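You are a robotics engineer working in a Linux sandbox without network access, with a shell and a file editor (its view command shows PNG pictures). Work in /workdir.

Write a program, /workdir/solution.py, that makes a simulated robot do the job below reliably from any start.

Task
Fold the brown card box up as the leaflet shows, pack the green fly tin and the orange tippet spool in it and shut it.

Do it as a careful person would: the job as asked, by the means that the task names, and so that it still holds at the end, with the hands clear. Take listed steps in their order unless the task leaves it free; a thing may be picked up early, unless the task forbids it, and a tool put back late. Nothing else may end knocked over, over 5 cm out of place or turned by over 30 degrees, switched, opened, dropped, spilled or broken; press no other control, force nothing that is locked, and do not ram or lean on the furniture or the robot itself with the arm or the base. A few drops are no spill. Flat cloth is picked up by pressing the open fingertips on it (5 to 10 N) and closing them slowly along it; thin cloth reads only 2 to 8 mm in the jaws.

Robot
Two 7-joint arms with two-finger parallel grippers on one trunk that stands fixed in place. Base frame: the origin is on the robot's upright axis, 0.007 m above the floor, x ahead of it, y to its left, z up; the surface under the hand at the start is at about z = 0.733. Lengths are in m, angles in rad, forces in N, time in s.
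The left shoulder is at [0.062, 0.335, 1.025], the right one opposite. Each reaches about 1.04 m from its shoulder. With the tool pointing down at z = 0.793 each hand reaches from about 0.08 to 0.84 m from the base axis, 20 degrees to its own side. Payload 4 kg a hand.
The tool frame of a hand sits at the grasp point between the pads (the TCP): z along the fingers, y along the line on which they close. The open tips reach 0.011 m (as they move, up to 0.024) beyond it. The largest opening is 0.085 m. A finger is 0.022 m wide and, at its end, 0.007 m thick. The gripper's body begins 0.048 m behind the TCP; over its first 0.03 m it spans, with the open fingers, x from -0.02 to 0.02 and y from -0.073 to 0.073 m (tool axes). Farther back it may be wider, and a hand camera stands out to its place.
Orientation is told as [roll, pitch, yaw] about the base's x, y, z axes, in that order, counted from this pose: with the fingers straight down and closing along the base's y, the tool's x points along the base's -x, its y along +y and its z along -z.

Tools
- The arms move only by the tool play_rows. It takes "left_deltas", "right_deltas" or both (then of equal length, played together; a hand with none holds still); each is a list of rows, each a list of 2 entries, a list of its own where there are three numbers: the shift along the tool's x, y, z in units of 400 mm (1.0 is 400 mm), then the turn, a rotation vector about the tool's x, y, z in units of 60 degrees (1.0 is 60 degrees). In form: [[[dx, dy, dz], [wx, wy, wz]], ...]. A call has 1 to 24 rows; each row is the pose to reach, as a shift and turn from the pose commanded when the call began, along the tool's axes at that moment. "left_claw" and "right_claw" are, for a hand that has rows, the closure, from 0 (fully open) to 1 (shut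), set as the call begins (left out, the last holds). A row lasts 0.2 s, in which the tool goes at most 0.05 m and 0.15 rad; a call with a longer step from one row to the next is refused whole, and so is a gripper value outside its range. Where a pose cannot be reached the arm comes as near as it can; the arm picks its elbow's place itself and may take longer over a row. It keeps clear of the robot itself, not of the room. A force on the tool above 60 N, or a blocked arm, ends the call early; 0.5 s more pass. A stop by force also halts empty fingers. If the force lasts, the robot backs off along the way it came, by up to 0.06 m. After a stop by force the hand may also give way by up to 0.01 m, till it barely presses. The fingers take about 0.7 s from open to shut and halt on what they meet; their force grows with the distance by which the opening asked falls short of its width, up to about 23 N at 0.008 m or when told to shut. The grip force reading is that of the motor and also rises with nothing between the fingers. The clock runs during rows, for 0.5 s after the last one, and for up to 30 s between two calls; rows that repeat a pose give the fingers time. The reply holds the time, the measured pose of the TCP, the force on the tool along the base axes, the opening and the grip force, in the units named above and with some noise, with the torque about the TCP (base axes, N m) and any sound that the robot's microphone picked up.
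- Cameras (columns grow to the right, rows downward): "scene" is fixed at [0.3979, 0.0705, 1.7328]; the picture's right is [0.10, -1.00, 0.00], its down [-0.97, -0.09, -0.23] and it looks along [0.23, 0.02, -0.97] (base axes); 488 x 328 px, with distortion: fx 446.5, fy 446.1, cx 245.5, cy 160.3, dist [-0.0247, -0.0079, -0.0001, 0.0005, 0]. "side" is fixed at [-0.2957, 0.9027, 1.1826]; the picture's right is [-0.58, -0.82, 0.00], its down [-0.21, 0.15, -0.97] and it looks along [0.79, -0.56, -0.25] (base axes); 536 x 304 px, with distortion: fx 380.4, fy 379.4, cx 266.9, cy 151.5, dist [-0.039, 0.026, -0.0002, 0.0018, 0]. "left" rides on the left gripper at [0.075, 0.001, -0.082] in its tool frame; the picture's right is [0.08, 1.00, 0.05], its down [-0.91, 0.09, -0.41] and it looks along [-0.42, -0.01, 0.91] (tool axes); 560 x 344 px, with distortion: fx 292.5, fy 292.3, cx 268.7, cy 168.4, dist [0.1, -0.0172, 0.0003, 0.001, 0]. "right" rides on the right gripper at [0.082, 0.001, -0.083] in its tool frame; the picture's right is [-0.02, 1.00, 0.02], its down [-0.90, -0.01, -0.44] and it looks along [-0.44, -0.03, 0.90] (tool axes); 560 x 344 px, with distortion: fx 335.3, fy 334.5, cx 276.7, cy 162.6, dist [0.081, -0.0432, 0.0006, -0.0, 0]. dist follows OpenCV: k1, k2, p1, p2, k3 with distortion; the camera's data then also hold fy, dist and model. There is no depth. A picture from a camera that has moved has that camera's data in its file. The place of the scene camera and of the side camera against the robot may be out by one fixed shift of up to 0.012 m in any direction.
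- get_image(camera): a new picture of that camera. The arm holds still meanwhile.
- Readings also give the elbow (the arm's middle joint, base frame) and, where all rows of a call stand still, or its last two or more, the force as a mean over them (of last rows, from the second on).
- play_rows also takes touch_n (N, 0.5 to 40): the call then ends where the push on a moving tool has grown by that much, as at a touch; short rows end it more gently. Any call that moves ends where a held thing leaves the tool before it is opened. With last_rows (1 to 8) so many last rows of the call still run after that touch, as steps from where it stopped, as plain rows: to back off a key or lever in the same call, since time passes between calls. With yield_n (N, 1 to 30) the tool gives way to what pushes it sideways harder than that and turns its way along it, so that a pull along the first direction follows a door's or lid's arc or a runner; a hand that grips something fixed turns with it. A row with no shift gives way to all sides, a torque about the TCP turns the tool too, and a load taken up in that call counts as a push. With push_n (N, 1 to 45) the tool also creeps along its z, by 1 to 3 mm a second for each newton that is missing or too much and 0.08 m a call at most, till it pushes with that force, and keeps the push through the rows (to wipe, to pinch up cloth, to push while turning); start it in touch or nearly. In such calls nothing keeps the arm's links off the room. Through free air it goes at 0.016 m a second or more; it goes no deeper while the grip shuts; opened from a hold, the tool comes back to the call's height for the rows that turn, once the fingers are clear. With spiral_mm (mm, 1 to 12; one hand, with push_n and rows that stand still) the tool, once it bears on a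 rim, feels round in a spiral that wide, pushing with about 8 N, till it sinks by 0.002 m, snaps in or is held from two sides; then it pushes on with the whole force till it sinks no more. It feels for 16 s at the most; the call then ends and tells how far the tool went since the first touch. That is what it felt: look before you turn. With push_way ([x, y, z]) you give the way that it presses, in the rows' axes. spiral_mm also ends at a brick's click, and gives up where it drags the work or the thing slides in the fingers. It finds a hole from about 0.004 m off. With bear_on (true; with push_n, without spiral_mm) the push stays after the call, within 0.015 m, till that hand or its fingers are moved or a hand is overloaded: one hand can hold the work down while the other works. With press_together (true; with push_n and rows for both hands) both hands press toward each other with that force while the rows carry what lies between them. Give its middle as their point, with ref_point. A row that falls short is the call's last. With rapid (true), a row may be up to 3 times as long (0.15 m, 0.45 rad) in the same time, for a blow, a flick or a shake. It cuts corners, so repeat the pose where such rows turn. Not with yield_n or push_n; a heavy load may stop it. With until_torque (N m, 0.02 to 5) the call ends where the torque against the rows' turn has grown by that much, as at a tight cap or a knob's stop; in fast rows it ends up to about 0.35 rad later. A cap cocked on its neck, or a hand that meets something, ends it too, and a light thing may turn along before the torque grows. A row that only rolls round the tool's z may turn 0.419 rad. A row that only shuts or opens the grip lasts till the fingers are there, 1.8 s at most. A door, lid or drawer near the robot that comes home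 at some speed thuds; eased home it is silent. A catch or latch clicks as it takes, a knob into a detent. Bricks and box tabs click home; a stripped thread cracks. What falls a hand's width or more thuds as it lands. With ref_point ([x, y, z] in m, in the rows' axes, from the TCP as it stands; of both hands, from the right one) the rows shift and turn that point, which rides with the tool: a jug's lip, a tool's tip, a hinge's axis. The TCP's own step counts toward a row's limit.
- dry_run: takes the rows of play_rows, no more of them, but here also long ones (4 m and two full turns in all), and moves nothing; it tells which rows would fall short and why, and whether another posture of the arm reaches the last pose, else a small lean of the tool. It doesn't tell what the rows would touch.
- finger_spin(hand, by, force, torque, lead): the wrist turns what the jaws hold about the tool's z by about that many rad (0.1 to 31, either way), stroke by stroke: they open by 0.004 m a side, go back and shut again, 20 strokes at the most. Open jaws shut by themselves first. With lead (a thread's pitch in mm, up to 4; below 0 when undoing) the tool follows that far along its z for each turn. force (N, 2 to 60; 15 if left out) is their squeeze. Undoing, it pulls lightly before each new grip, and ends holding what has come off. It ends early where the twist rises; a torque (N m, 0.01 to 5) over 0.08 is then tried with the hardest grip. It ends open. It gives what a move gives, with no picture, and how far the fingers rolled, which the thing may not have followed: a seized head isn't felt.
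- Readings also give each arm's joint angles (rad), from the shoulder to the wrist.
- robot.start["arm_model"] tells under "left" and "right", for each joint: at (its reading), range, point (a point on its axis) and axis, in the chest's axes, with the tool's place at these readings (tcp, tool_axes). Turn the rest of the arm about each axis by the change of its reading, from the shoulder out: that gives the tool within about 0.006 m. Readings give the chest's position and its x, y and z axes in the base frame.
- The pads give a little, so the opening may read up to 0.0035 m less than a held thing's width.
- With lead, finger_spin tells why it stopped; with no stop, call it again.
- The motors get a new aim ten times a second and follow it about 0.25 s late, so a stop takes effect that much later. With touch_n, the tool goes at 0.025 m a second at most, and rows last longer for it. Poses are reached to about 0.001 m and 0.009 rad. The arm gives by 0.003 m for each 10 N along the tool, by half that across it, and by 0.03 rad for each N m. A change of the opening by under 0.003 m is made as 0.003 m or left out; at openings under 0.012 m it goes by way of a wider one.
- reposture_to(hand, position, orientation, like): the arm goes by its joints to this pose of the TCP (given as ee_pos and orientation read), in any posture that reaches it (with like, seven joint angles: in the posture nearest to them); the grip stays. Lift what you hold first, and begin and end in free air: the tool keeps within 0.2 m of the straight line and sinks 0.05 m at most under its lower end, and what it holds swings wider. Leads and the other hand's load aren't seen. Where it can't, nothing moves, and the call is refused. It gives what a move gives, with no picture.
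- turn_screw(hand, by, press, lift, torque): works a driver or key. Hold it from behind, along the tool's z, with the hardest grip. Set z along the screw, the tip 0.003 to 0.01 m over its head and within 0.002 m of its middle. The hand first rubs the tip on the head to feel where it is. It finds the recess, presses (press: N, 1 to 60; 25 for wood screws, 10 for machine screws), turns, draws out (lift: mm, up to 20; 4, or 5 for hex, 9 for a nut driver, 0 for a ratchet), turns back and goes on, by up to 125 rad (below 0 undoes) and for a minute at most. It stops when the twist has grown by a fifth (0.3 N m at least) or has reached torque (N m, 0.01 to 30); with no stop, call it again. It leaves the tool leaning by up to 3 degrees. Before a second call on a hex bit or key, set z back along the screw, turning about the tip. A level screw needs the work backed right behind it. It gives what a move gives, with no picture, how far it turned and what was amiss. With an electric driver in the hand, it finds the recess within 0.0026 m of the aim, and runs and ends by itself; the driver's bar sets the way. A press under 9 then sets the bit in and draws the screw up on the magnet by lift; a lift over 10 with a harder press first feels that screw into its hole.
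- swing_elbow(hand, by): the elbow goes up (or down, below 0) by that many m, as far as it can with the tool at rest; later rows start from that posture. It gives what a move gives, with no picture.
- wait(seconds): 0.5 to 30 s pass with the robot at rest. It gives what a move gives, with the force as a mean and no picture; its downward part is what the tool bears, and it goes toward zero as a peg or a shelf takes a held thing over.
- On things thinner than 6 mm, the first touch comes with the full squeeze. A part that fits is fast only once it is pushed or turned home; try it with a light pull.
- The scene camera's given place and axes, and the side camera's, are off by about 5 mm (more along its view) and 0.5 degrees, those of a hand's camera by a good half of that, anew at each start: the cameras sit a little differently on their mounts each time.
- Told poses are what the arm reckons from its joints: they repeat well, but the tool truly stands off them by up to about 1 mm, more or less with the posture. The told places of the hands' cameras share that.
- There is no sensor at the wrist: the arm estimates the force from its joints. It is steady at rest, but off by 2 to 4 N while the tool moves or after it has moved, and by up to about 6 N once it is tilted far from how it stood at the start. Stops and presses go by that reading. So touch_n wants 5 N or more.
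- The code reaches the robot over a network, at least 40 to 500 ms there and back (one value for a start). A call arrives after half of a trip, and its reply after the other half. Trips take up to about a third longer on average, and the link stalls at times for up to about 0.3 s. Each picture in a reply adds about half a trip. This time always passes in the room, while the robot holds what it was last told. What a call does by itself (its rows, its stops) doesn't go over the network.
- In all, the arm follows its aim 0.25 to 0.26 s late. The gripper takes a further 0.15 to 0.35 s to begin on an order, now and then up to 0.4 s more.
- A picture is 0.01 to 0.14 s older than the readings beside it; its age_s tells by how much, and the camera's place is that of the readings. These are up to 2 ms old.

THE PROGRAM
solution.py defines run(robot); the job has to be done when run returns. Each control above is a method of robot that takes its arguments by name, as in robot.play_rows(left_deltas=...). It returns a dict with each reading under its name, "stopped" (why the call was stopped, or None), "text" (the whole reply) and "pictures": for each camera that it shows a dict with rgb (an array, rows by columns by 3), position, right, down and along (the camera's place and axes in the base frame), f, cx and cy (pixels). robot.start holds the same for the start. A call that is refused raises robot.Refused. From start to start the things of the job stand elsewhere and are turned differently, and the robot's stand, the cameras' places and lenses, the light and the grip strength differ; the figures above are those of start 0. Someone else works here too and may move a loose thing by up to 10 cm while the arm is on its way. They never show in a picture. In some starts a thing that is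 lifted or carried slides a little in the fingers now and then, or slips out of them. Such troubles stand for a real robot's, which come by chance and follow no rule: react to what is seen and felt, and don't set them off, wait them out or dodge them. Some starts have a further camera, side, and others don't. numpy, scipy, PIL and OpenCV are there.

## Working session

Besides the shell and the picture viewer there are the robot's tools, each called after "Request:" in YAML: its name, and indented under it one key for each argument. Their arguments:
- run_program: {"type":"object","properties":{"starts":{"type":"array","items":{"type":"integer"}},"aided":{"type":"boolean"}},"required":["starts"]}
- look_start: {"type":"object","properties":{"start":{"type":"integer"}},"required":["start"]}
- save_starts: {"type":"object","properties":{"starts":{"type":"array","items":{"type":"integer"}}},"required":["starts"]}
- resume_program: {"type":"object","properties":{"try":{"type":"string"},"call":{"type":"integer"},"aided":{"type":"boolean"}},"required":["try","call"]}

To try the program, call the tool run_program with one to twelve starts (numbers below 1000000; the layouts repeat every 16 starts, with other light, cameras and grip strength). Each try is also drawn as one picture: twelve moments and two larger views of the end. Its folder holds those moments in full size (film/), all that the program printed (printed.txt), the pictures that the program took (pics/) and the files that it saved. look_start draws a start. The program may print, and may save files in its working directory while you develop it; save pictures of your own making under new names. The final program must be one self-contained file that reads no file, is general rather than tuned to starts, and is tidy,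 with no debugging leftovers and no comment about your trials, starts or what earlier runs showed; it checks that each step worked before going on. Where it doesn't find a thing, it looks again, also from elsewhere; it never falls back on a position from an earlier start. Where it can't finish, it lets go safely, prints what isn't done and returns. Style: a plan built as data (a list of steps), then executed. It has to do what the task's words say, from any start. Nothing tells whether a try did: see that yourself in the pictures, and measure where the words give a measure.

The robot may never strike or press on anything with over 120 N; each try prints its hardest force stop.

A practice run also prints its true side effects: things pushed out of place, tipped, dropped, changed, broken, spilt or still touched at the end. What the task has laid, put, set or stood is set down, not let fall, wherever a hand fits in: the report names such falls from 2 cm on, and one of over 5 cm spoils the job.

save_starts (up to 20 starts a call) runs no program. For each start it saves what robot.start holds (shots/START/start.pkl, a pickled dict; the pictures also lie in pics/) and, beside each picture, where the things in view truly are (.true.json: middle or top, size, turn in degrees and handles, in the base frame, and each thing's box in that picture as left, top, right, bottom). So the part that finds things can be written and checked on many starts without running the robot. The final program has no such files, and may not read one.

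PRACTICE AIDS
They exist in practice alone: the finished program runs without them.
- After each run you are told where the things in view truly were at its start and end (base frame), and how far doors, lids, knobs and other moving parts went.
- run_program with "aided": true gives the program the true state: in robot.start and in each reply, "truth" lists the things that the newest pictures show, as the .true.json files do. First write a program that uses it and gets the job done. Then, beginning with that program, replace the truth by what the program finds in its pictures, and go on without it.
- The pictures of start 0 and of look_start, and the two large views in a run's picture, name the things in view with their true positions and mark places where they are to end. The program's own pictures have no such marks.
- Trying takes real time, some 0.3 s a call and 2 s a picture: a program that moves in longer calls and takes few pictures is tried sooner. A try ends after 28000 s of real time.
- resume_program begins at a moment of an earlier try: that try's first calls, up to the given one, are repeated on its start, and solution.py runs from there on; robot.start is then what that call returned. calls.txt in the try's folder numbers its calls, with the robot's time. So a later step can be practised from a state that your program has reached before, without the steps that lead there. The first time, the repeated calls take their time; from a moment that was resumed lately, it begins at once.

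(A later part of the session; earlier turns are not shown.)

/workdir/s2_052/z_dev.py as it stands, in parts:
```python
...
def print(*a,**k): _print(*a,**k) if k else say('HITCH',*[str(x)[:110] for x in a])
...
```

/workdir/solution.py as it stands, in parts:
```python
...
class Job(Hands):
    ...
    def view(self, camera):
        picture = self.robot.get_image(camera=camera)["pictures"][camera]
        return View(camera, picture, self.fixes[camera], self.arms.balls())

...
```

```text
truly, at the end (base frame, m): brown card box middle [0.543, -0.002, 0.746], turned 1.0 degrees; green fly tin middle [0.589, 0.003, 0.756], turned -90.0 degrees; brown card box inside top [0.543, 0.0, 0.747], turned 1.0 degrees; orange tippet spool middle [0.514, 0.003, 0.755], turned -85.0 degrees; brown card box wall top middle [0.544, -0.063, 0.801], turned to 89.9 degrees (shut 90.0, open 0.0); brown card box front wall middle [0.544, -0.066, 0.774], turned to 89.5 degrees (shut 90.0, open 0.0); brown card box lid flap middle [0.544, -0.055, 0.779], turned to 87.8 degrees (shut 90.0, open 0.0); brown card box back wall middle [0.542, 0.063, 0.774], turned to 87.7 degrees (shut 90.0, open 0.0); brown card box inner wall middle [0.544, -0.059, 0.774], turned to 89.4 degrees (shut 90.0, open 0.0); brown card box left front ear middle [0.482, -0.064, 0.774], turned to 89.6 degrees (shut 90.0, open 0.0); brown card box right front ear middle [0.606, -0.062, 0.774], turned to 89.6 degrees (shut 90.0, open 0.0); brown card box left back ear middle [0.48, 0.058, 0.774], turned to 89.5 degrees (shut 90.0, open 0.0); brown card box right back ear middle [0.604, 0.06, 0.774], turned to 89.5 degrees (shut 90.0, open 0.0); brown card box lid middle [0.543, 0.005, 0.801], turned to 91.9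 degrees (shut 90.0, open 0.0); brown card box left lid wing middle [0.457, 0.001, 0.781], turned to 92.1 degrees (shut 90.0, open 0.0); brown card box right lid wing middle [0.629, 0.003, 0.781], turned to 94.0 degrees (shut 90.0, open 0.0)
truly, parts that move: brown card box lid flap turns from 90 (shut) to 0 (open) degrees: -0 at the start, -0 to 114.4 on the way, 87.8 at the end; brown card box lid turns from 90 (shut) to 0 (open) degrees: -0 at the start, -0.1 to 91.9 on the way, 91.9 at the end; brown card box right lid wing turns from 90 (shut) to 0 (open) degrees: 0 at the start, 0 to 163.9 on the way, 94 at the end; brown card box left lid wing turns from 90 (shut) to 0 (open) degrees: 0 at the start, 0 to 161.1 on the way, 92.1 at the end; brown card box back wall turns from 90 (shut) to 0 (open) degrees: -0 at the start, -0.1 to 90.5 on the way, 87.7 at the end; brown card box right back ear turns from 90 (shut) to 0 (open) degrees: 0 at the start, -27.9 to 149 on the way, 89.5 at the end; brown card box inner wall turns from 90 (shut) to 0 (open) degrees: 0 at the start, 0 to 109 on the way, 89.4 at the end; brown card box left front ear turns from 90 (shut) to 0 (open) degrees: -0 at the start, -27.9 to 152.5 on the way, 89.6 at the end
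The box is folded, packed and shut.

start 130002: the program ran to its end; ended at 571 s after 347 calls; force stops 0; side effects: none; picture: runs/054_start130002/film.png
truly, at the start (base frame, m): brown card box middle [0.537, 0.127, 0.742], turned 147.0 degrees; green fly tin middle [0.634, 0.462, 0.749], turned -20.0 degrees; brown card box inside top [0.536, 0.126, 0.744], turned 147.0 degrees; orange tippet spool middle [0.595, -0.199, 0.749], turned -118.0 degrees; brown card box left lid wing middle [0.529, -0.083, 0.742], turned to 0.0 degrees (shut 90.0, open 0.0); brown card box left back ear middle [0.588, -0.013, 0.742], turned to 0.0 degrees (shut 90.0, open 0.0); brown card box lid middle [0.441, -0.023, 0.742], turned to -0.0 degrees (shut 90.0, open 0.0); brown card box lid flap middle [0.396, -0.091, 0.742], turned to -0.0 degrees (shut 90.0, open 0.0); brown card box back wall middle [0.488, 0.05, 0.742], turned to -0.0 degrees (shut 90.0, open 0.0); brown card box left side middle [0.637, 0.062, 0.742], turned to -0.0 degrees (shut 90.0, open 0.0); brown card box inner wall middle [0.62, 0.256, 0.742], turned to -0.0 degrees (shut 90.0, open 0.0); brown card box right front ear middle [0.486, 0.267, 0.742], turned to -0.0 degrees (shut 90.0, open 0.0); brown card box right lid wing middle [0.349, 0.033, 0.742], turned to 0.0 degrees (shut 90.0, open 0.0); brown card box wall top middle [0.604, 0.23, 0.742], turned to -0.0 degrees (shut 90.0, open 0.0); brown card box right back ear middle [0.388, 0.116, 0.742], turned to 0.0 degrees (shut 90.0, open 0.0); brown card box front wall middle [0.587, 0.204, 0.742], turned to -0.0 degrees (shut 90.0, open 0.0)
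truly, at the end (base frame, m): brown card box middle [0.504, 0.163, 0.742], turned 179.0 degrees; green fly tin middle [0.55, 0.159, 0.752], turned -90.0 degrees; brown card box inside top [0.504, 0.161, 0.744], turned 179.0 degrees; orange tippet spool middle [0.477, 0.16, 0.752], turned -118.0 degrees; brown card box wall top middle [0.505, 0.224, 0.797], turned to 94.3 degrees (shut 90.0, open 0.0); brown card box lid flap middle [0.505, 0.216, 0.777], turned to 88.5 degrees (shut 90.0, open 0.0); brown card box front wall middle [0.505, 0.227, 0.77], turned to 89.5 degrees (shut 90.0, open 0.0); brown card box back wall middle [0.503, 0.098, 0.77], turned to 87.6 degrees (shut 90.0, open 0.0); brown card box inner wall middle [0.505, 0.22, 0.77], turned to 84.9 degrees (shut 90.0, open 0.0); brown card box right front ear middle [0.443, 0.225, 0.77], turned to 89.6 degrees (shut 90.0, open 0.0); brown card box left front ear middle [0.567, 0.223, 0.77], turned to 89.6 degrees (shut 90.0, open 0.0); brown card box left back ear middle [0.565, 0.101, 0.77], turned to 89.5 degrees (shut 90.0, open 0.0); brown card box lid middle [0.504, 0.156, 0.798], turned to 91.1 degrees (shut 90.0, open 0.0); brown card box right back ear middle [0.441, 0.103, 0.77], turned to 89.5 degrees (shut 90.0, open 0.0); brown card box left lid wing middle [0.59, 0.158, 0.778], turned to 93.8 degrees (shut 90.0, open 0.0); brown card box right lid wing middle [0.418, 0.16, 0.778], turned to 92.7 degrees (shut 90.0, open 0.0)
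truly, parts that move: brown card box left lid wing turns from 90 (shut) to 0 (open) degrees: 0 at the start, 0 to 164.4 on the way, 93.8 at the end; brown card box left back ear turns from 90 (shut) to 0 (open) degrees: 0 at the start, -27.9 to 151.5 on the way, 89.5 at the end; brown card box lid turns from 90 (shut) to 0 (open) degrees: -0 at the start, -0.1 to 91.1 on the way, 91.1 at the end; brown card box lid flap turns from 90 (shut) to 0 (open) degrees: -0 at the start, -0 to 115.2 on the way, 88.5 at the end; brown card box back wall turns from 90 (shut) to 0 (open) degrees: -0 at the start, -0.1 to 90.5 on the way, 87.6 at the end; brown card box left side turns from 90 (shut) to 0 (open) degrees: -0 at the start, -0 to 146.8 on the way, 89.9 at the end; brown card box inner wall turns from 90 (shut) to 0 (open) degrees: -0 at the start, -3.6 to 108.9 on the way, 84.9 at the end; brown card box right front ear turns from 90 (shut) to 0 (open) degrees: -0 at the start, -27.9 to 155.3 on the way, 89.6 at the end
The box is folded, packed and shut.

start 264003: the program ran to its end; ended at 575 s after 344 calls; force stops 0; side effects: none; picture: runs/054_start264003/film.png
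truly, at the start (base frame, m): brown card box middle [0.632, -0.01, 0.738], turned 174.0 degrees; green fly tin middle [0.731, 0.26, 0.744], turned 143.0 degrees; brown card box inside top [0.632, -0.011, 0.74], turned 174.0 degrees; orange tippet spool middle [0.691, -0.388, 0.745], turned -111.0 degrees; brown card box lid flap middle [0.605, -0.268, 0.738], turned to -0.0 degrees (shut 90.0, open 0.0); brown card box lid middle [0.614, -0.187, 0.738], turned to -0.0 degrees (shut 90.0, open 0.0); brown card box right lid wing middle [0.507, -0.179, 0.738], turned to 0.0 degrees (shut 90.0, open 0.0); brown card box left lid wing middle [0.72, -0.201, 0.738], turned to 0.0 degrees (shut 90.0, open 0.0); brown card box back wall middle [0.623, -0.101, 0.738], turned to -0.0 degrees (shut 90.0, open 0.0); brown card box right front ear middle [0.523, 0.092, 0.738], turned to -0.0 degrees (shut 90.0, open 0.0); brown card box right back ear middle [0.504, -0.087, 0.738], turned to 0.0 degrees (shut 90.0, open 0.0); brown card box right side middle [0.514, 0.003, 0.738], turned to -0.0 degrees (shut 90.0, open 0.0); brown card box left back ear middle [0.741, -0.112, 0.738], turned to 0.0 degrees (shut 90.0, open 0.0); brown card box wall top middle [0.645, 0.112, 0.738], turned to -0.0 degrees (shut 90.0, open 0.0); brown card box inner wall middle [0.648, 0.143, 0.738], turned to -0.0 degrees (shut 90.0, open 0.0); brown card box front wall middle [0.642, 0.082, 0.738], turned to -0.0 degrees (shut 90.0, open 0.0)
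truly, at the end (base frame, m): brown card box middle [0.578, 0.022, 0.738], turned 179.0 degrees; green fly tin middle [0.624, 0.017, 0.747], turned 90.0 degrees; brown card box inside top [0.578, 0.02, 0.74], turned 179.0 degrees; orange tippet spool middle [0.551, 0.02, 0.748], turned -111.0 degrees; brown card box wall top middle [0.58, 0.083, 0.793], turned to 90.0 degrees (shut 90.0, open 0.0); brown card box front wall middle [0.58, 0.086, 0.766], turned to 89.5 degrees (shut 90.0, open 0.0); brown card box lid flap middle [0.58, 0.074, 0.771], turned to 87.9 degrees (shut 90.0, open 0.0); brown card box inner wall middle [0.58, 0.079, 0.766], turned to 89.3 degrees (shut 90.0, open 0.0); brown card box back wall middle [0.577, -0.044, 0.766], turned to 87.7 degrees (shut 90.0, open 0.0); brown card box right front ear middle [0.518, 0.084, 0.766], turned to 89.6 degrees (shut 90.0, open 0.0); brown card box left front ear middle [0.642, 0.081, 0.766], turned to 89.6 degrees (shut 90.0, open 0.0); brown card box left back ear middle [0.639, -0.041, 0.766], turned to 89.5 degrees (shut 90.0, open 0.0); brown card box lid middle [0.578, 0.015, 0.794], turned to 91.9 degrees (shut 90.0, open 0.0); brown card box right back ear middle [0.515, -0.038, 0.766], turned to 89.5 degrees (shut 90.0, open 0.0); brown card box left lid wing middle [0.664, 0.016, 0.774], turned to 95.0 degrees (shut 90.0, open 0.0); brown card box right lid wing middle [0.493, 0.02, 0.774], turned to 93.9 degrees (shut 90.0, open 0.0)
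truly, parts that move: brown card box lid flap turns from 90 (shut) to 0 (open) degrees: -0 at the start, -0 to 113.7 on the way, 87.9 at the end; brown card box lid turns from 90 (shut) to 0 (open) degrees: -0 at the start, -0.1 to 91.9 on the way, 91.9 at the end; brown card box right lid wing turns from 90 (shut) to 0 (open) degrees: 0 at the start, 0 to 162.6 on the way, 93.9 at the end; brown card box left lid wing turns from 90 (shut) to 0 (open) degrees: 0 at the start, 0 to 165 on the way, 95 at the end; brown card box back wall turns from 90 (shut) to 0 (open) degrees: -0 at the start, -0.1 to 90.5 on the way, 87.7 at the end; brown card box right front ear turns from 90 (shut) to 0 (open) degrees: -0 at the start, -27.9 to 151.1 on the way, 89.6 at the end; brown card box right back ear turns from 90 (shut) to 0 (open) degrees: 0 at the start, -27.9 to 151.5 on the way, 89.5 at the end; brown card box right side turns from 90 (shut) to 0 (open) degrees: -0 at the start, -0 to 146.4 on the way, 89.8 at the end
The box is folded, packed and shut.

start 390404: the program ran to its end; ended at 571 s after 344 calls; force stops 0; side effects: none; picture: runs/054_start390404/film.png
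truly, at the start (base frame, m): brown card box middle [0.522, 0.113, 0.74], turned 176.0 degrees; green fly tin middle [0.516, 0.496, 0.747], turned -11.0 degrees; brown card box inside top [0.522, 0.111, 0.742], turned 176.0 degrees; orange tippet spool middle [0.675, -0.141, 0.746], turned -40.0 degrees; brown card box inner wall middle [0.532, 0.266, 0.74], turned to -0.0 degrees (shut 90.0, open 0.0); brown card box lid flap middle [0.504, -0.146, 0.74], turned to -0.0 degrees (shut 90.0, open 0.0); brown card box wall top middle [0.53, 0.235, 0.74], turned to -0.0 degrees (shut 90.0, open 0.0); brown card box lid middle [0.51, -0.065, 0.74], turned to -0.0 degrees (shut 90.0, open 0.0); brown card box front wall middle [0.528, 0.205, 0.74], turned to -0.0 degrees (shut 90.0, open 0.0); brown card box left lid wing middle [0.616, -0.075, 0.74], turned to 0.0 degrees (shut 90.0, open 0.0); brown card box right lid wing middle [0.403, -0.06, 0.74], turned to 0.0 degrees (shut 90.0, open 0.0); brown card box back wall middle [0.516, 0.022, 0.74], turned to -0.0 degrees (shut 90.0, open 0.0); brown card box right front ear middle [0.409, 0.211, 0.74], turned to -0.0 degrees (shut 90.0, open 0.0); brown card box left front ear middle [0.647, 0.195, 0.74], turned to -0.0 degrees (shut 90.0, open 0.0); brown card box left back ear middle [0.634, 0.015, 0.74], turned to 0.0 degrees (shut 90.0, open 0.0); brown card box right back ear middle [0.397, 0.031, 0.74], turned to 0.0 degrees (shut 90.0, open 0.0)
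truly, at the end (base frame, m): brown card box middle [0.503, 0.138, 0.74], turned -180.0 degrees; green fly tin middle [0.548, 0.136, 0.75], turned -89.0 degrees; brown card box inside top [0.503, 0.136, 0.742], turned -180.0 degrees; orange tippet spool middle [0.476, 0.135, 0.749], turned -41.0 degrees; brown card box wall top middle [0.502, 0.199, 0.795], turned to 93.7 degrees (shut 90.0, open 0.0); brown card box front wall middle [0.502, 0.202, 0.768], turned to 89.5 degrees (shut 90.0, open 0.0); brown card box lid flap middle [0.503, 0.191, 0.774], turned to 88.1 degrees (shut 90.0, open 0.0); brown card box back wall middle [0.503, 0.073, 0.768], turned to 87.7 degrees (shut 90.0, open 0.0); brown card box inner wall middle [0.503, 0.195, 0.768], turned to 85.5 degrees (shut 90.0, open 0.0); brown card box right front ear middle [0.44, 0.198, 0.768], turned to 89.6 degrees (shut 90.0, open 0.0); brown card box left front ear middle [0.565, 0.199, 0.768], turned to 89.6 degrees (shut 90.0, open 0.0); brown card box left back ear middle [0.565, 0.077, 0.768], turned to 89.5 degrees (shut 90.0, open 0.0); brown card box lid middle [0.503, 0.131, 0.796], turned to 91.5 degrees (shut 90.0, open 0.0); brown card box right back ear middle [0.441, 0.077, 0.768], turned to 89.5 degrees (shut 90.0, open 0.0); brown card box left lid wing middle [0.588, 0.134, 0.776], turned to 95.8 degrees (shut 90.0, open 0.0); brown card box right lid wing middle [0.417, 0.134, 0.776], turned to 92.6 degrees (shut 90.0, open 0.0)
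truly, parts that move: brown card box inner wall turns from 90 (shut) to 0 (open) degrees: -0 at the start, -0 to 109 on the way, 85.5 at the end; brown card box lid flap turns from 90 (shut) to 0 (open) degrees: -0 at the start, -0 to 113.4 on the way, 88.1 at the end; brown card box wall top turns from 90 (shut) to 0 (open) degrees: -0 at the start, -1.4 to 97.2 on the way, 93.7 at the end; brown card box lid turns from 90 (shut) to 0 (open) degrees: -0 at the start, -0.3 to 91.5 on the way, 91.5 at the end; brown card box front wall turns from 90 (shut) to 0 (open) degrees: -0 at the start, -0 to 92.4 on the way, 89.5 at the end; brown card box left lid wing turns from 90 (shut) to 0 (open) degrees: 0 at the start, 0 to 162.4 on the way, 95.8 at the end; brown card box right lid wing turns from 90 (shut) to 0 (open) degrees: 0 at the start, 0 to 160.6 on the way, 92.6 at the end; brown card box back wall turns from 90 (shut) to 0 (open) degrees: -0 at the start, -0.1 to 90.5 on the way, 87.7 at the end
The box is folded, packed and shut.

start 512005: the program ran to its end; ended at 622 s after 345 calls; force stops 0; side effects: none; picture: runs/054_start512005/film.png
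truly, at the start (base frame, m): brown card box middle [0.547, -0.087, 0.748], turned 157.0 degrees; green fly tin middle [0.64, 0.277, 0.754], turned 83.0 degrees; brown card box inside top [0.547, -0.089, 0.749], turned 157.0 degrees; orange tippet spool middle [0.57, -0.399, 0.754], turned -111.0 degrees; brown card box right front ear middle [0.472, 0.042, 0.748], turned to -0.0 degrees (shut 90.0, open 0.0); brown card box inner wall middle [0.607, 0.054, 0.748], turned to -0.0 degrees (shut 90.0, open 0.0); brown card box wall top middle [0.595, 0.026, 0.748], turned to -0.0 degrees (shut 90.0, open 0.0); brown card box lid middle [0.479, -0.252, 0.748], turned to -0.0 degrees (shut 90.0, open 0.0); brown card box lid flap middle [0.447, -0.327, 0.748], turned to -0.0 degrees (shut 90.0, open 0.0); brown card box front wall middle [0.583, -0.002, 0.748], turned to -0.0 degrees (shut 90.0, open 0.0); brown card box back wall middle [0.512, -0.172, 0.748], turned to -0.0 degrees (shut 90.0, open 0.0); brown card box left lid wing middle [0.576, -0.296, 0.748], turned to 0.0 degrees (shut 90.0, open 0.0); brown card box right lid wing middle [0.379, -0.213, 0.748], turned to 0.0 degrees (shut 90.0, open 0.0); brown card box right side middle [0.437, -0.041, 0.748], turned to -0.0 degrees (shut 90.0, open 0.0); brown card box left back ear middle [0.622, -0.216, 0.748], turned to 0.0 degrees (shut 90.0, open 0.0); brown card box right back ear middle [0.403, -0.124, 0.748], turned to 0.0 degrees (shut 90.0, open 0.0)
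truly, at the end (base frame, m): brown card box middle [0.49, 0.012, 0.748], turned -178.0 degrees; green fly tin middle [0.534, 0.009, 0.757], turned 93.0 degrees; brown card box inside top [0.49, 0.011, 0.749], turned -178.0 degrees; orange tippet spool middle [0.462, 0.01, 0.757], turned -111.0 degrees; brown card box wall top middle [0.488, 0.073, 0.803], turned to 91.9 degrees (shut 90.0, open 0.0); brown card box lid flap middle [0.488, 0.065, 0.782], turned to 88.5 degrees (shut 90.0, open 0.0); brown card box front wall middle [0.487, 0.077, 0.776], turned to 89.5 degrees (shut 90.0, open 0.0); brown card box back wall middle [0.492, -0.053, 0.776], turned to 87.6 degrees (shut 90.0, open 0.0); brown card box inner wall middle [0.488, 0.07, 0.776], turned to 87.3 degrees (shut 90.0, open 0.0); brown card box left front ear middle [0.55, 0.076, 0.776], turned to 89.6 degrees (shut 90.0, open 0.0); brown card box right front ear middle [0.425, 0.071, 0.776], turned to 89.6 degrees (shut 90.0, open 0.0); brown card box lid middle [0.49, 0.005, 0.804], turned to 91.1 degrees (shut 90.0, open 0.0); brown card box right back ear middle [0.43, -0.051, 0.776], turned to 89.5 degrees (shut 90.0, open 0.0); brown card box left back ear middle [0.554, -0.046, 0.776], turned to 89.5 degrees (shut 90.0, open 0.0); brown card box left lid wing middle [0.575, 0.012, 0.784], turned to 95.9 degrees (shut 90.0, open 0.0); brown card box right lid wing middle [0.404, 0.005, 0.784], turned to 92.4 degrees (shut 90.0, open 0.0)
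truly, parts that move: brown card box right front ear turns from 90 (shut) to 0 (open) degrees: -0 at the start, -27.9 to 151 on the way, 89.6 at the end; brown card box inner wall turns from 90 (shut) to 0 (open) degrees: -0 at the start, -0 to 108.9 on the way, 87.3 at the end; brown card box wall top turns from 90 (shut) to 0 (open) degrees: -0 at the start, -1.7 to 97 on the way, 91.9 at the end; brown card box lid turns from 90 (shut) to 0 (open) degrees: -0 at the start, -0.1 to 91.1 on the way, 91.1 at the end; brown card box lid flap turns from 90 (shut) to 0 (open) degrees: -0 at the start, -0 to 114.9 on the way, 88.5 at the end; brown card box front wall turns from 90 (shut) to 0 (open) degrees: -0 at the start, -0 to 91.3 on the way, 89.5 at the end; brown card box back wall turns from 90 (shut) to 0 (open) degrees: -0 at the start, -0.1 to 90.5 on the way, 87.6 at the end; brown card box left lid wing turns from 90 (shut) to 0 (open) degrees: 0 at the start, 0 to 162.1 on the way, 95.9 at the end
The box is folded, packed and shut.

start 640006: the program ran to its end; ended at 568 s after 342 calls; force stops 0; side effects: none; picture: runs/054_start640006/film.png
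truly, at the start (base frame, m): brown card box middle [0.586, 0.143, 0.74], turned -167.0 degrees; green fly tin middle [0.667, 0.491, 0.747], turned -61.0 degrees; brown card box inside top [0.586, 0.141, 0.741], turned -167.0 degrees; orange tippet spool middle [0.727, -0.221, 0.746], turned -76.0 degrees; brown card box right lid wing middle [0.523, -0.058, 0.74], turned to 0.0 degrees (shut 90.0, open 0.0); brown card box right back ear middle [0.49, 0.028, 0.74], turned to 0.0 degrees (shut 90.0, open 0.0); brown card box inner wall middle [0.551, 0.292, 0.74], turned to -0.0 degrees (shut 90.0, open 0.0); brown card box wall top middle [0.558, 0.262, 0.74], turned to -0.0 degrees (shut 90.0, open 0.0); brown card box front wall middle [0.565, 0.232, 0.74], turned to -0.0 degrees (shut 90.0, open 0.0); brown card box right side middle [0.47, 0.116, 0.74], turned to -0.0 degrees (shut 90.0, open 0.0); brown card box lid middle [0.626, -0.031, 0.74], turned to -0.0 degrees (shut 90.0, open 0.0); brown card box right front ear middle [0.45, 0.203, 0.74], turned to -0.0 degrees (shut 90.0, open 0.0); brown card box back wall middle [0.607, 0.053, 0.74], turned to -0.0 degrees (shut 90.0, open 0.0); brown card box left front ear middle [0.681, 0.257, 0.74], turned to -0.0 degrees (shut 90.0, open 0.0); brown card box lid flap middle [0.645, -0.111, 0.74], turned to -0.0 degrees (shut 90.0, open 0.0); brown card box left side middle [0.702, 0.17, 0.74], turned to -0.0 degrees (shut 90.0, open 0.0)
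truly, at the end (base frame, m): brown card box middle [0.556, 0.055, 0.74], turned -179.0 degrees; green fly tin middle [0.603, 0.051, 0.75], turned -88.0 degrees; brown card box inside top [0.556, 0.053, 0.741], turned -179.0 degrees; orange tippet spool middle [0.53, 0.051, 0.749], turned -77.0 degrees; brown card box wall top middle [0.556, 0.116, 0.795], turned to 93.9 degrees (shut 90.0, open 0.0); brown card box lid flap middle [0.556, 0.108, 0.774], turned to 88.3 degrees (shut 90.0, open 0.0); brown card box front wall middle [0.555, 0.119, 0.768], turned to 89.5 degrees (shut 90.0, open 0.0); brown card box back wall middle [0.557, -0.01, 0.768], turned to 87.6 degrees (shut 90.0, open 0.0); brown card box inner wall middle [0.556, 0.112, 0.767], turned to 85.4 degrees (shut 90.0, open 0.0); brown card box left front ear middle [0.618, 0.117, 0.768], turned to 89.6 degrees (shut 90.0, open 0.0); brown card box right front ear middle [0.493, 0.115, 0.768], turned to 89.6 degrees (shut 90.0, open 0.0); brown card box left back ear middle [0.62, -0.005, 0.768], turned to 89.5 degrees (shut 90.0, open 0.0); brown card box lid middle [0.557, 0.048, 0.796], turned to 91.4 degrees (shut 90.0, open 0.0); brown card box right back ear middle [0.495, -0.007, 0.768], turned to 89.5 degrees (shut 90.0, open 0.0); brown card box left lid wing middle [0.642, 0.052, 0.776], turned to 94.1 degrees (shut 90.0, open 0.0); brown card box right lid wing middle [0.47, 0.05, 0.776], turned to 90.3 degrees (shut 90.0, open 0.0)
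truly, parts that move: brown card box right lid wing turns from 90 (shut) to 0 (open) degrees: 0 at the start, 0 to 162.2 on the way, 90.3 at the end; brown card box right back ear turns from 90 (shut) to 0 (open) degrees: 0 at the start, -31.1 to 151.7 on the way, 89.5 at the end; brown card box inner wall turns from 90 (shut) to 0 (open) degrees: -0 at the start, -0 to 109 on the way, 85.4 at the end; brown card box wall top turns from 90 (shut) to 0 (open) degrees: -0 at the start, -0.4 to 97.3 on the way, 93.9 at the end; brown card box front wall turns from 90 (shut) to 0 (open) degrees: -0 at the start, -0 to 91.7 on the way, 89.5 at the end; brown card box right side turns from 90 (shut) to 0 (open) degrees: -0 at the start, -0 to 147.7 on the way, 89.9 at the end; brown card box lid turns from 90 (shut) to 0 (open) degrees: -0 at the start, -0.1 to 91.4 on the way, 91.4 at the end; brown card box right front ear turns from 90 (shut) to 0 (open) degrees: -0 at the start, -31.2 to 152.2 on the way, 89.6 at the end
The box is folded, packed and shut.

start 777777: the program ran to its end; ended at 653 s after 343 calls; force stops 0; side effects: none; picture: runs/054_start777777/film.png
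truly, at the start (base frame, m): brown card box middle [0.538, 0.149, 0.746], turned 5.0 degrees; green fly tin middle [0.669, 0.453, 0.753], turned -81.0 degrees; brown card box inside top [0.538, 0.15, 0.747], turned 5.0 degrees; orange tippet spool middle [0.671, -0.252, 0.752], turned -86.0 degrees; brown card box left lid wing middle [0.417, 0.321, 0.746], turned to 0.0 degrees (shut 90.0, open 0.0); brown card box lid middle [0.524, 0.326, 0.746], turned to -0.0 degrees (shut 90.0, open 0.0); brown card box left back ear middle [0.412, 0.229, 0.746], turned to 0.0 degrees (shut 90.0, open 0.0); brown card box lid flap middle [0.517, 0.408, 0.746], turned to -0.0 degrees (shut 90.0, open 0.0); brown card box inner wall middle [0.55, -0.004, 0.746], turned to 0.0 degrees (shut 90.0, open 0.0); brown card box back wall middle [0.53, 0.24, 0.746], turned to -0.0 degrees (shut 90.0, open 0.0); brown card box left front ear middle [0.426, 0.049, 0.746], turned to -0.0 degrees (shut 90.0, open 0.0); brown card box wall top middle [0.548, 0.026, 0.746], turned to -0.0 degrees (shut 90.0, open 0.0); brown card box front wall middle [0.545, 0.057, 0.746], turned to -0.0 degrees (shut 90.0, open 0.0); brown card box left side middle [0.419, 0.139, 0.746], turned to -0.0 degrees (shut 90.0, open 0.0); brown card box right lid wing middle [0.63, 0.338, 0.746], turned to 0.0 degrees (shut 90.0, open 0.0); brown card box right back ear middle [0.649, 0.248, 0.746], turned to 0.0 degrees (shut 90.0, open 0.0)
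truly, at the end (base frame, m): brown card box middle [0.541, 0.0, 0.746], turned 3.0 degrees; green fly tin middle [0.588, 0.008, 0.756], turned -88.0 degrees; brown card box inside top [0.54, 0.002, 0.747], turned 3.0 degrees; orange tippet spool middle [0.515, 0.007, 0.755], turned -85.0 degrees; brown card box wall top middle [0.544, -0.06, 0.801], turned to 89.7 degrees (shut 90.0, open 0.0); brown card box front wall middle [0.544, -0.064, 0.774], turned to 89.5 degrees (shut 90.0, open 0.0); brown card box lid flap middle [0.543, -0.052, 0.78], turned to 88.2 degrees (shut 90.0, open 0.0); brown card box back wall middle [0.537, 0.066, 0.774], turned to 87.7 degrees (shut 90.0, open 0.0); brown card box inner wall middle [0.543, -0.057, 0.774], turned to 89.5 degrees (shut 90.0, open 0.0); brown card box right front ear middle [0.606, -0.057, 0.774], turned to 89.6 degrees (shut 90.0, open 0.0); brown card box left front ear middle [0.481, -0.063, 0.774], turned to 89.6 degrees (shut 90.0, open 0.0); brown card box right back ear middle [0.6, 0.064, 0.774], turned to 89.5 degrees (shut 90.0, open 0.0); brown card box lid middle [0.54, 0.008, 0.802], turned to 91.5 degrees (shut 90.0, open 0.0); brown card box left back ear middle [0.475, 0.058, 0.774], turned to 89.5 degrees (shut 90.0, open 0.0); brown card box right lid wing middle [0.625, 0.009, 0.782], turned to 95.9 degrees (shut 90.0, open 0.0); brown card box left lid wing middle [0.455, 0.0, 0.782], turned to 93.9 degrees (shut 90.0, open 0.0)
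truly, parts that move: brown card box left lid wing turns from 90 (shut) to 0 (open) degrees: 0 at the start, 0 to 161.6 on the way, 93.9 at the end; brown card box lid turns from 90 (shut) to 0 (open) degrees: -0 at the start, -0.1 to 91.5 on the way, 91.5 at the end; brown card box left back ear turns from 90 (shut) to 0 (open) degrees: 0 at the start, -27.9 to 151.6 on the way, 89.5 at the end; brown card box lid flap turns from 90 (shut) to 0 (open) degrees: -0 at the start, -0 to 114.8 on the way, 88.2 at the end; brown card box inner wall turns from 90 (shut) to 0 (open) degrees: 0 at the start, 0 to 109.2 on the way, 89.5 at the end; brown card box back wall turns from 90 (shut) to 0 (open) degrees: -0 at the start, -0.1 to 90.5 on the way, 87.7 at the end; brown card box left front ear turns from 90 (shut) to 0 (open) degrees: -0 at the start, -27.9 to 151.8 on the way, 89.6 at the end; brown card box wall top turns from 90 (shut) to 0 (open) degrees: -0 at the start, -3 to 97 on the way, 89.7 at the end
The box is folded, packed and shut.

start 880009: the program ran to its end; ended at 592 s after 342 calls; force stops 0; side effects: none; picture: runs/054_start880009/film.png
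truly, at the start (base frame, m): brown card box middle [0.493, -0.05, 0.745], turned -166.0 degrees; green fly tin middle [0.67, 0.271, 0.751], turned 158.0 degrees; brown card box inside top [0.493, -0.052, 0.747], turned -166.0 degrees; orange tippet spool middle [0.591, -0.373, 0.752], turned -91.0 degrees; brown card box right lid wing middle [0.432, -0.252, 0.745], turned to 0.0 degrees (shut 90.0, open 0.0); brown card box lid flap middle [0.555, -0.303, 0.745], turned to -0.0 degrees (shut 90.0, open 0.0); brown card box lid middle [0.535, -0.224, 0.745], turned to -0.0 degrees (shut 90.0, open 0.0); brown card box right back ear middle [0.399, -0.166, 0.745], turned to 0.0 degrees (shut 90.0, open 0.0); brown card box back wall middle [0.515, -0.14, 0.745], turned to -0.0 degrees (shut 90.0, open 0.0); brown card box inner wall middle [0.457, 0.098, 0.745], turned to 0.0 degrees (shut 90.0, open 0.0); brown card box wall top middle [0.464, 0.069, 0.745], turned to -0.0 degrees (shut 90.0, open 0.0); brown card box left lid wing middle [0.64, -0.201, 0.745], turned to 0.0 degrees (shut 90.0, open 0.0); brown card box front wall middle [0.471, 0.039, 0.745], turned to -0.0 degrees (shut 90.0, open 0.0); brown card box right side middle [0.377, -0.079, 0.745], turned to -0.0 degrees (shut 90.0, open 0.0); brown card box right front ear middle [0.356, 0.009, 0.745], turned to -0.0 degrees (shut 90.0, open 0.0); brown card box left front ear middle [0.587, 0.065, 0.745], turned to -0.0 degrees (shut 90.0, open 0.0)
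truly, at the end (base frame, m): brown card box middle [0.492, 0.081, 0.745], turned -179.0 degrees; green fly tin middle [0.537, 0.077, 0.754], turned -88.0 degrees; brown card box inside top [0.492, 0.08, 0.747], turned -179.0 degrees; orange tippet spool middle [0.464, 0.076, 0.755], turned -91.0 degrees; brown card box wall top middle [0.491, 0.142, 0.8], turned to 94.0 degrees (shut 90.0, open 0.0); brown card box front wall middle [0.491, 0.146, 0.773], turned to 89.5 degrees (shut 90.0, open 0.0); brown card box lid flap middle [0.491, 0.134, 0.779], turned to 88.0 degrees (shut 90.0, open 0.0); brown card box back wall middle [0.493, 0.016, 0.773], turned to 87.7 degrees (shut 90.0, open 0.0); brown card box inner wall middle [0.491, 0.139, 0.773], turned to 85.3 degrees (shut 90.0, open 0.0); brown card box left front ear middle [0.553, 0.143, 0.773], turned to 89.6 degrees (shut 90.0, open 0.0); brown card box right front ear middle [0.429, 0.141, 0.773], turned to 89.6 degrees (shut 90.0, open 0.0); brown card box left back ear middle [0.555, 0.022, 0.773], turned to 89.5 degrees (shut 90.0, open 0.0); brown card box lid middle [0.492, 0.074, 0.801], turned to 91.7 degrees (shut 90.0, open 0.0); brown card box right back ear middle [0.431, 0.019, 0.773], turned to 89.5 degrees (shut 90.0, open 0.0); brown card box left lid wing middle [0.577, 0.079, 0.781], turned to 94.1 degrees (shut 90.0, open 0.0); brown card box right lid wing middle [0.406, 0.076, 0.781], turned to 92.7 degrees (shut 90.0, open 0.0)
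truly, parts that move: brown card box right lid wing turns from 90 (shut) to 0 (open) degrees: 0 at the start, 0 to 163.3 on the way, 92.7 at the end; brown card box lid flap turns from 90 (shut) to 0 (open) degrees: -0 at the start, -0 to 114.3 on the way, 88 at the end; brown card box lid turns from 90 (shut) to 0 (open) degrees: -0 at the start, -0.2 to 91.7 on the way, 91.7 at the end; brown card box right back ear turns from 90 (shut) to 0 (open) degrees: 0 at the start, -27.9 to 151.1 on the way, 89.5 at the end; brown card box back wall turns from 90 (shut) to 0 (open) degrees: -0 at the start, -0.1 to 90.5 on the way, 87.7 at the end; brown card box inner wall turns from 90 (shut) to 0 (open) degrees: 0 at the start, 0 to 109.3 on the way, 85.3 at the end; brown card box wall top turns from 90 (shut) to 0 (open) degrees: -0 at the start, -0.6 to 97.3 on the way, 94 at the end; brown card box left lid wing turns from 90 (shut) to 0 (open) degrees: 0 at the start, 0 to 162.5 on the way, 94.1 at the end
The box is folded, packed and shut.

start 901234: the program ran to its end; ended at 681 s after 354 calls; force stops 0; side effects: none; picture: runs/054_start901234/film.png
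truly, at the start (base frame, m): brown card box middle [0.537, 0.127, 0.742], turned 147.0 degrees; green fly tin middle [0.634, 0.462, 0.749], turned -20.0 degrees; brown card box inside top [0.536, 0.126, 0.744], turned 147.0 degrees; orange tippet spool middle [0.595, -0.199, 0.749], turned -118.0 degrees; brown card box left lid wing middle [0.529, -0.083, 0.742], turned to 0.0 degrees (shut 90.0, open 0.0); brown card box lid flap middle [0.396, -0.091, 0.742], turned to -0.0 degrees (shut 90.0, open 0.0); brown card box left back ear middle [0.588, -0.013, 0.742], turned to 0.0 degrees (shut 90.0, open 0.0); brown card box lid middle [0.441, -0.023, 0.742], turned to -0.0 degrees (shut 90.0, open 0.0); brown card box right front ear middle [0.486, 0.267, 0.742], turned to -0.0 degrees (shut 90.0, open 0.0); brown card box back wall middle [0.488, 0.05, 0.742], turned to -0.0 degrees (shut 90.0, open 0.0); brown card box inner wall middle [0.62, 0.256, 0.742], turned to -0.0 degrees (shut 90.0, open 0.0); brown card box wall top middle [0.604, 0.23, 0.742], turned to -0.0 degrees (shut 90.0, open 0.0); brown card box left side middle [0.637, 0.062, 0.742], turned to -0.0 degrees (shut 90.0, open 0.0); brown card box right side middle [0.437, 0.192, 0.742], turned to -0.0 degrees (shut 90.0, open 0.0); brown card box front wall middle [0.587, 0.204, 0.742], turned to -0.0 degrees (shut 90.0, open 0.0); brown card box right lid wing middle [0.349, 0.033, 0.742], turned to 0.0 degrees (shut 90.0, open 0.0)
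truly, at the end (base frame, m): brown card box middle [0.487, 0.151, 0.742], turned 178.0 degrees; green fly tin middle [0.531, 0.146, 0.752], turned -91.0 degrees; brown card box inside top [0.487, 0.149, 0.744], turned 178.0 degrees; orange tippet spool middle [0.46, 0.149, 0.752], turned -118.0 degrees; brown card box wall top middle [0.489, 0.212, 0.797], turned to 94.0 degrees (shut 90.0, open 0.0); brown card box lid flap middle [0.488, 0.203, 0.777], turned to 88.5 degrees (shut 90.0, open 0.0); brown card box front wall middle [0.489, 0.215, 0.77], turned to 89.5 degrees (shut 90.0, open 0.0); brown card box back wall middle [0.485, 0.085, 0.77], turned to 87.6 degrees (shut 90.0, open 0.0); brown card box inner wall middle [0.489, 0.208, 0.77], turned to 85.2 degrees (shut 90.0, open 0.0); brown card box right front ear middle [0.427, 0.213, 0.77], turned to 89.6 degrees (shut 90.0, open 0.0); brown card box left front ear middle [0.551, 0.21, 0.77], turned to 89.6 degrees (shut 90.0, open 0.0); brown card box lid middle [0.487, 0.143, 0.798], turned to 91.1 degrees (shut 90.0, open 0.0); brown card box right back ear middle [0.423, 0.091, 0.77], turned to 89.5 degrees (shut 90.0, open 0.0); brown card box left back ear middle [0.547, 0.088, 0.77], turned to 89.5 degrees (shut 90.0, open 0.0); brown card box left lid wing middle [0.573, 0.144, 0.778], turned to 92.8 degrees (shut 90.0, open 0.0); brown card box right lid wing middle [0.4, 0.149, 0.778], turned to 90.5 degrees (shut 90.0, open 0.0)
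truly, parts that move: brown card box left lid wing turns from 90 (shut) to 0 (open) degrees: 0 at the start, 0 to 162.6 on the way, 92.8 at the end; brown card box lid flap turns from 90 (shut) to 0 (open) degrees: -0 at the start, -0 to 112.7 on the way, 88.5 at the end; brown card box left back ear turns from 90 (shut) to 0 (open) degrees: 0 at the start, -27.9 to 150.8 on the way, 89.5 at the end; brown card box lid turns from 90 (shut) to 0 (open) degrees: -0 at the start, -0.2 to 91.1 on the way, 91.1 at the end; brown card box right front ear turns from 90 (shut) to 0 (open) degrees: -0 at the start, -27.9 to 153 on the way, 89.6 at the end; brown card box back wall turns from 90 (shut) to 0 (open) degrees: -0 at the start, -0.1 to 90.5 on the way, 87.6 at the end; brown card box inner wall turns from 90 (shut) to 0 (open) degrees: -0 at the start, -1.7 to 109.1 on the way, 85.2 at the end; brown card box wall top turns from 90 (shut) to 0 (open) degrees: -0 at the start, -0.1 to 97.2 on the way, 94 at the end
The box is folded, packed and shut.

start 999999: the program ran to its end; ended at 780 s after 382 calls; force stops 0; side effects: none; picture: runs/054_start999999/film.png
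truly, at the start (base frame, m): brown card box middle [0.599, -0.155, 0.746], turned 128.0 degrees; green fly tin middle [0.783, 0.121, 0.752], turned -67.0 degrees; brown card box inside top [0.598, -0.156, 0.747], turned 128.0 degrees; orange tippet spool middle [0.7, -0.493, 0.753], turned -88.0 degrees; brown card box left lid wing middle [0.524, -0.352, 0.746], turned to 0.0 degrees (shut 90.0, open 0.0); brown card box lid flap middle [0.396, -0.317, 0.746], turned to 0.0 degrees (shut 90.0, open 0.0); brown card box lid middle [0.46, -0.266, 0.746], turned to -0.0 degrees (shut 90.0, open 0.0); brown card box left back ear middle [0.603, -0.305, 0.746], turned to 0.0 degrees (shut 90.0, open 0.0); brown card box back wall middle [0.528, -0.212, 0.746], turned to -0.0 degrees (shut 90.0, open 0.0); brown card box right lid wing middle [0.391, -0.184, 0.746], turned to 0.0 degrees (shut 90.0, open 0.0); brown card box left side middle [0.674, -0.249, 0.746], turned to -0.0 degrees (shut 90.0, open 0.0); brown card box right back ear middle [0.455, -0.118, 0.746], turned to 0.0 degrees (shut 90.0, open 0.0)
truly, at the end (base frame, m): brown card box middle [0.586, -0.046, 0.746], turned 169.0 degrees; green fly tin middle [0.63, -0.059, 0.755], turned 80.0 degrees; brown card box inside top [0.586, -0.047, 0.747], turned 169.0 degrees; orange tippet spool middle [0.558, -0.043, 0.756], turned -89.0 degrees; brown card box wall top middle [0.597, 0.014, 0.801], turned to 89.9 degrees (shut 90.0, open 0.0); brown card box front wall middle [0.598, 0.018, 0.773], turned to 89.5 degrees (shut 90.0, open 0.0); brown card box lid flap middle [0.596, 0.006, 0.778], turned to 87.5 degrees (shut 90.0, open 0.0); brown card box back wall middle [0.574, -0.11, 0.773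], turned to 87.7 degrees (shut 90.0, open 0.0); brown card box inner wall middle [0.597, 0.011, 0.774], turned to 89.4 degrees (shut 90.0, open 0.0); brown card box left front ear middle [0.658, 0.003, 0.773], turned to 89.6 degrees (shut 90.0, open 0.0); brown card box right front ear middle [0.536, 0.026, 0.773], turned to 89.6 degrees (shut 90.0, open 0.0); brown card box right back ear middle [0.514, -0.094, 0.773], turned to 89.5 degrees (shut 90.0, open 0.0); brown card box left back ear middle [0.636, -0.117, 0.773], turned to 89.5 degrees (shut 90.0, open 0.0); brown card box lid middle [0.585, -0.053, 0.801], turned to 92.3 degrees (shut 90.0, open 0.0); brown card box right lid wing middle [0.502, -0.034, 0.781], turned to 96.4 degrees (shut 90.0, open 0.0); brown card box left lid wing middle [0.669, -0.065, 0.781], turned to 94.6 degrees (shut 90.0, open 0.0)
truly, parts that move: brown card box left lid wing turns from 90 (shut) to 0 (open) degrees: 0 at the start, 0 to 162.2 on the way, 94.6 at the end; brown card box lid flap turns from 90 (shut) to 0 (open) degrees: 0 at the start, 0 to 115.9 on the way, 87.5 at the end; brown card box lid turns from 90 (shut) to 0 (open) degrees: -0 at the start, -0.2 to 92.3 on the way, 92.3 at the end; brown card box left back ear turns from 90 (shut) to 0 (open) degrees: 0 at the start, -27.9 to 150.8 on the way, 89.5 at the end; brown card box back wall turns from 90 (shut) to 0 (open) degrees: -0 at the start, -0.1 to 90.5 on the way, 87.7 at the end; brown card box right lid wing turns from 90 (shut) to 0 (open) degrees: 0 at the start, 0 to 163.2 on the way, 96.4 at the end; brown card box left side turns from 90 (shut) to 0 (open) degrees: -0 at the start, -0 to 146.8 on the way, 89.9 at the end; brown card box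 right back ear turns from 90 (shut) to 0 (open) degrees: 0 at the start, -26.6 to 152.4 on the way, 89.5 at the end
The box is folded, packed and shut.
```

```bash
cd /workdir && python3 - <<'E'
import cv2, numpy as np, glob
S=[71217,130002,264003,390404,512005,640006,777777,880009,901234,999999]
tiles=[]
for s in S:
    p=sorted(glob.glob(f'runs/054_start{s}/pics/*.png'))[-2:]
    for q in p:
        t=cv2.resize(cv2.imread(q),(330,205)); cv2.putText(t,str(s),(4,16),0,0.55,(0,0,255),2); tiles.append(t)
cv2.imwrite('v/ends054.png',np.vstack([np.hstack(tiles[i:i+4]) for i in range(0,20,4)]))
print(p)
E
for d in runs/052_*; do echo -n "$(grep -c -i click $d/log.txt) "; done; echo; grep -i -h click runs/052_start3[25]/log.txt | cut -c1-200 | head -5; cat runs/053_*/printed.txt runs/054_*/printed.txt | sort | uniq -c; cmp solution.py runs/054_start47/solution.py && echo same; grep -n '#' solution.py
```

```text
['runs/054_start999999/pics/432_left.png', 'runs/054_start999999/pics/433_right.png']
1 1 1 1 1 1 1 1 
#212 380s lock_inner_wall: F[-0.9 -48.1 58.0]f[5 -3 23] box[0.8 -1.5 -0.2 0.5] WT=92 IW=87  heard: click, click
#190 338s draw_tabs: F[-0.4 -34.1 73.9]f[0 -0 0]  heard: click, click
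     20 The box is folded, packed and shut.
      1 tin packed: stopped in row 12 (left hand): the held thing left the tool; the commanded pose is now the measured one
same
14:# ---------------------------------------------------------------- geometry
76:# ---------------------------------------------------------------- the arms
226:# ---------------------------------------------------------------- the box
335:# ---------------------------------------------------------------- seeing
541:# ---------------------------------------------------------------- the table and the things on it
707:# ---------------------------------------------------------------- the hands, in the box's frame
899:# ---------------------------------------------------------------- the job
926:    # Looking
1040:    # Making room
1108:    # Folding
1262:    # Packing
1364:    # Shutting
1412:# ---------------------------------------------------------------- the plan
```

View /workdir/v/ends054.png

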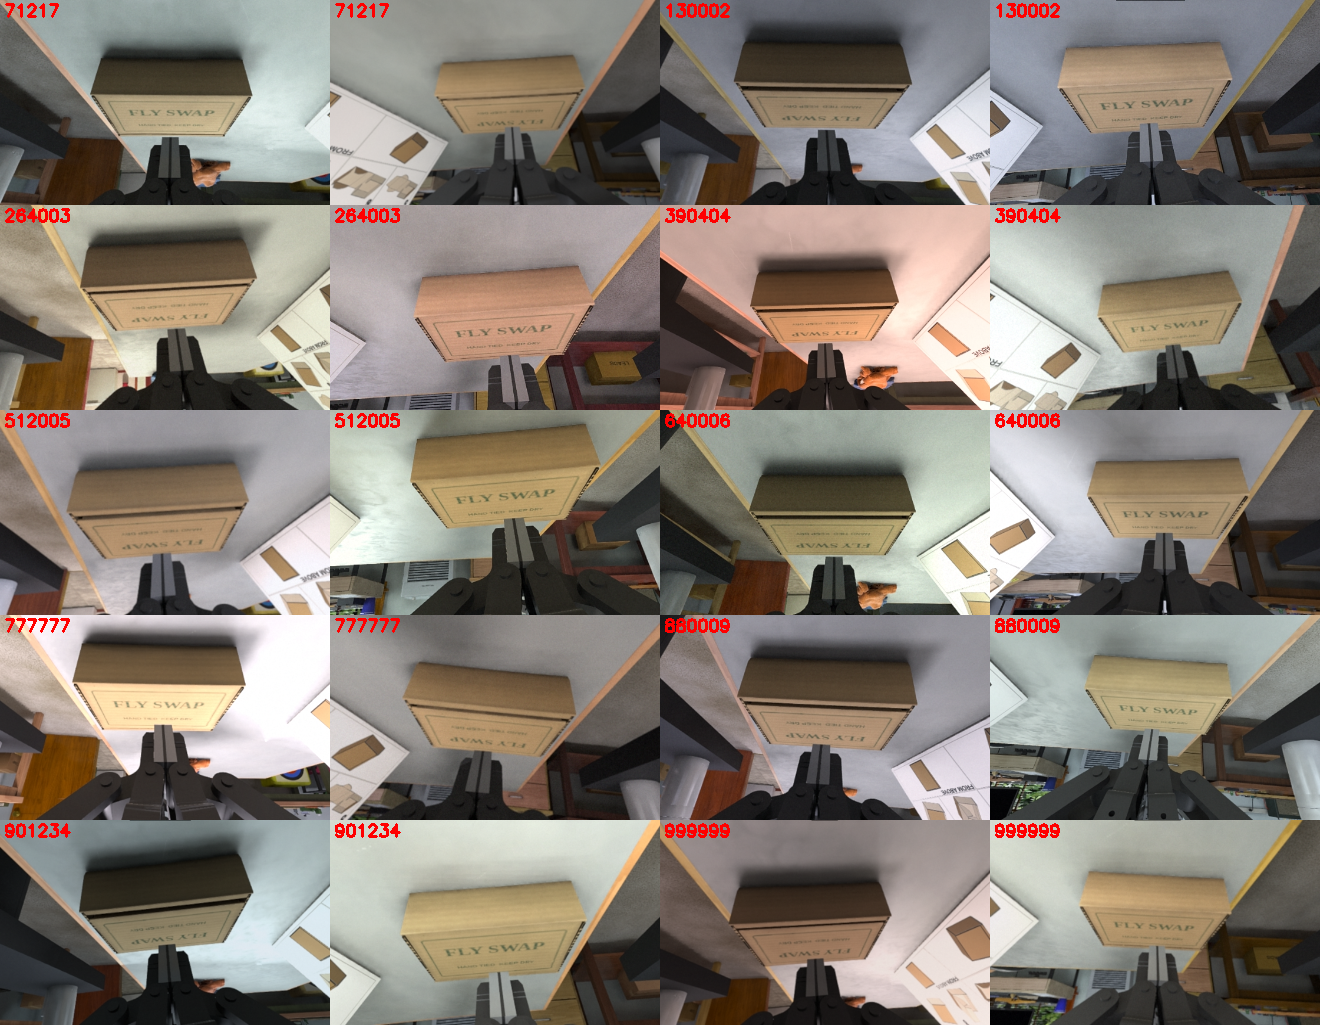

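```bash
cd /workdir && cp solution.py final_054.py; grep -c overviews runs/052_*/log.txt | tr '\n' ' '; echo; cat B; sed -n 1,130p s2/z_dev.py | grep -n -i -E "resume|state|STOP|def run|TRUTH =" | cut -c1-220; grep -o "^{'step':[0-9]*,'n':[0-9]*" runs/052_start36/state.txt | tr '\n' ' '
```

```text
runs/052_start28/log.txt:0 runs/052_start32/log.txt:0 runs/052_start33/log.txt:0 runs/052_start34/log.txt:0 runs/052_start35/log.txt:0 runs/052_start36/log.txt:0 runs/052_start37/log.txt:0 runs/052_start38/log.txt:0 
#!/bin/bash
# ./B [rundir step] ; env TRUTH=1 LAST=n
cd /workdir
{ cat s2/[a-y]_*.py; echo; echo "USE_TRUTH=${TRUTH:-0}; LAST=${LAST:-99}"
if [ -n "$1" ]; then echo -n "RESUME="; grep "^{'step':$2," runs/$1/state.txt | head -1; grep "^== $2 " runs/$1/log.txt >&2; else echo "RESUME=None"; fi
cat s2/z_dev.py; } > solution.py; python3 -m py_compile solution.py
python3 lint.py
32:def odd_lines(r): return [l for l in r['text'].split('\n') if l and not l.startswith(('left_','right_','chest','clock','stopped')) and 'joints allow' not in l and 'so far' not in l]
52:    say(f"#{DEV.n} {r.get('clock',0):.0f}s {tag}:{s}",(r['stopped'] or '')[:90],*[l[:150] for l in odd_lines(r)]); j.arms.reading=keep
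117:def run(robot):
119:    if RESUME: robot.start.update(RESUME['start']); DEV.n=RESUME['n']; first=RESUME['step']
121:    if RESUME: j.__dict__.update(RESUME['job']); j.arms.aim=RESUME['aim']; j.arms.opening=RESUME['opening']
125:            with open('state.txt','a') as f: print(plain(dict(step=i,n=DEV.n,aim=j.arms.aim,opening=j.arms.opening,job={k:v for k,v in j.__dict__.items() if k not in ('arms','robot')},start={k:robot.start[k] for k in
{'step':0,'n':0 {'step':1,'n':15 {'step':2,'n':22 {'step':3,'n':52 {'step':4,'n':82 {'step':5,'n':96 {'step':6,'n':110 {'step':7,'n':124 {'step':8,'n':138 {'step':9,'n':165 {'step':10,'n':200 {'step':11,'n':219 {'step':12,'n':239 {'step':13,'n':258 {'step':14,'n':276 {'step':15,'n':293 {'step':16,'n':302 {'step':17,'n':319 
```

```bash
cd /workdir && ./B 052_start36 13 >/dev/null; cat >> solution.py <<'E'

RESUME['job']['seen']={'tin':None,'spool':None}
_ft=find_thing
def find_thing(view,name,level):
    r=None if view.camera=='scene' else _ft(view,name,level)
    print('find',view.camera,name,None if r is None else np.round(r.middle,3))
    return r
E
python3 -m py_compile solution.py
```

```text
== 13 back wall up (call 258)
```

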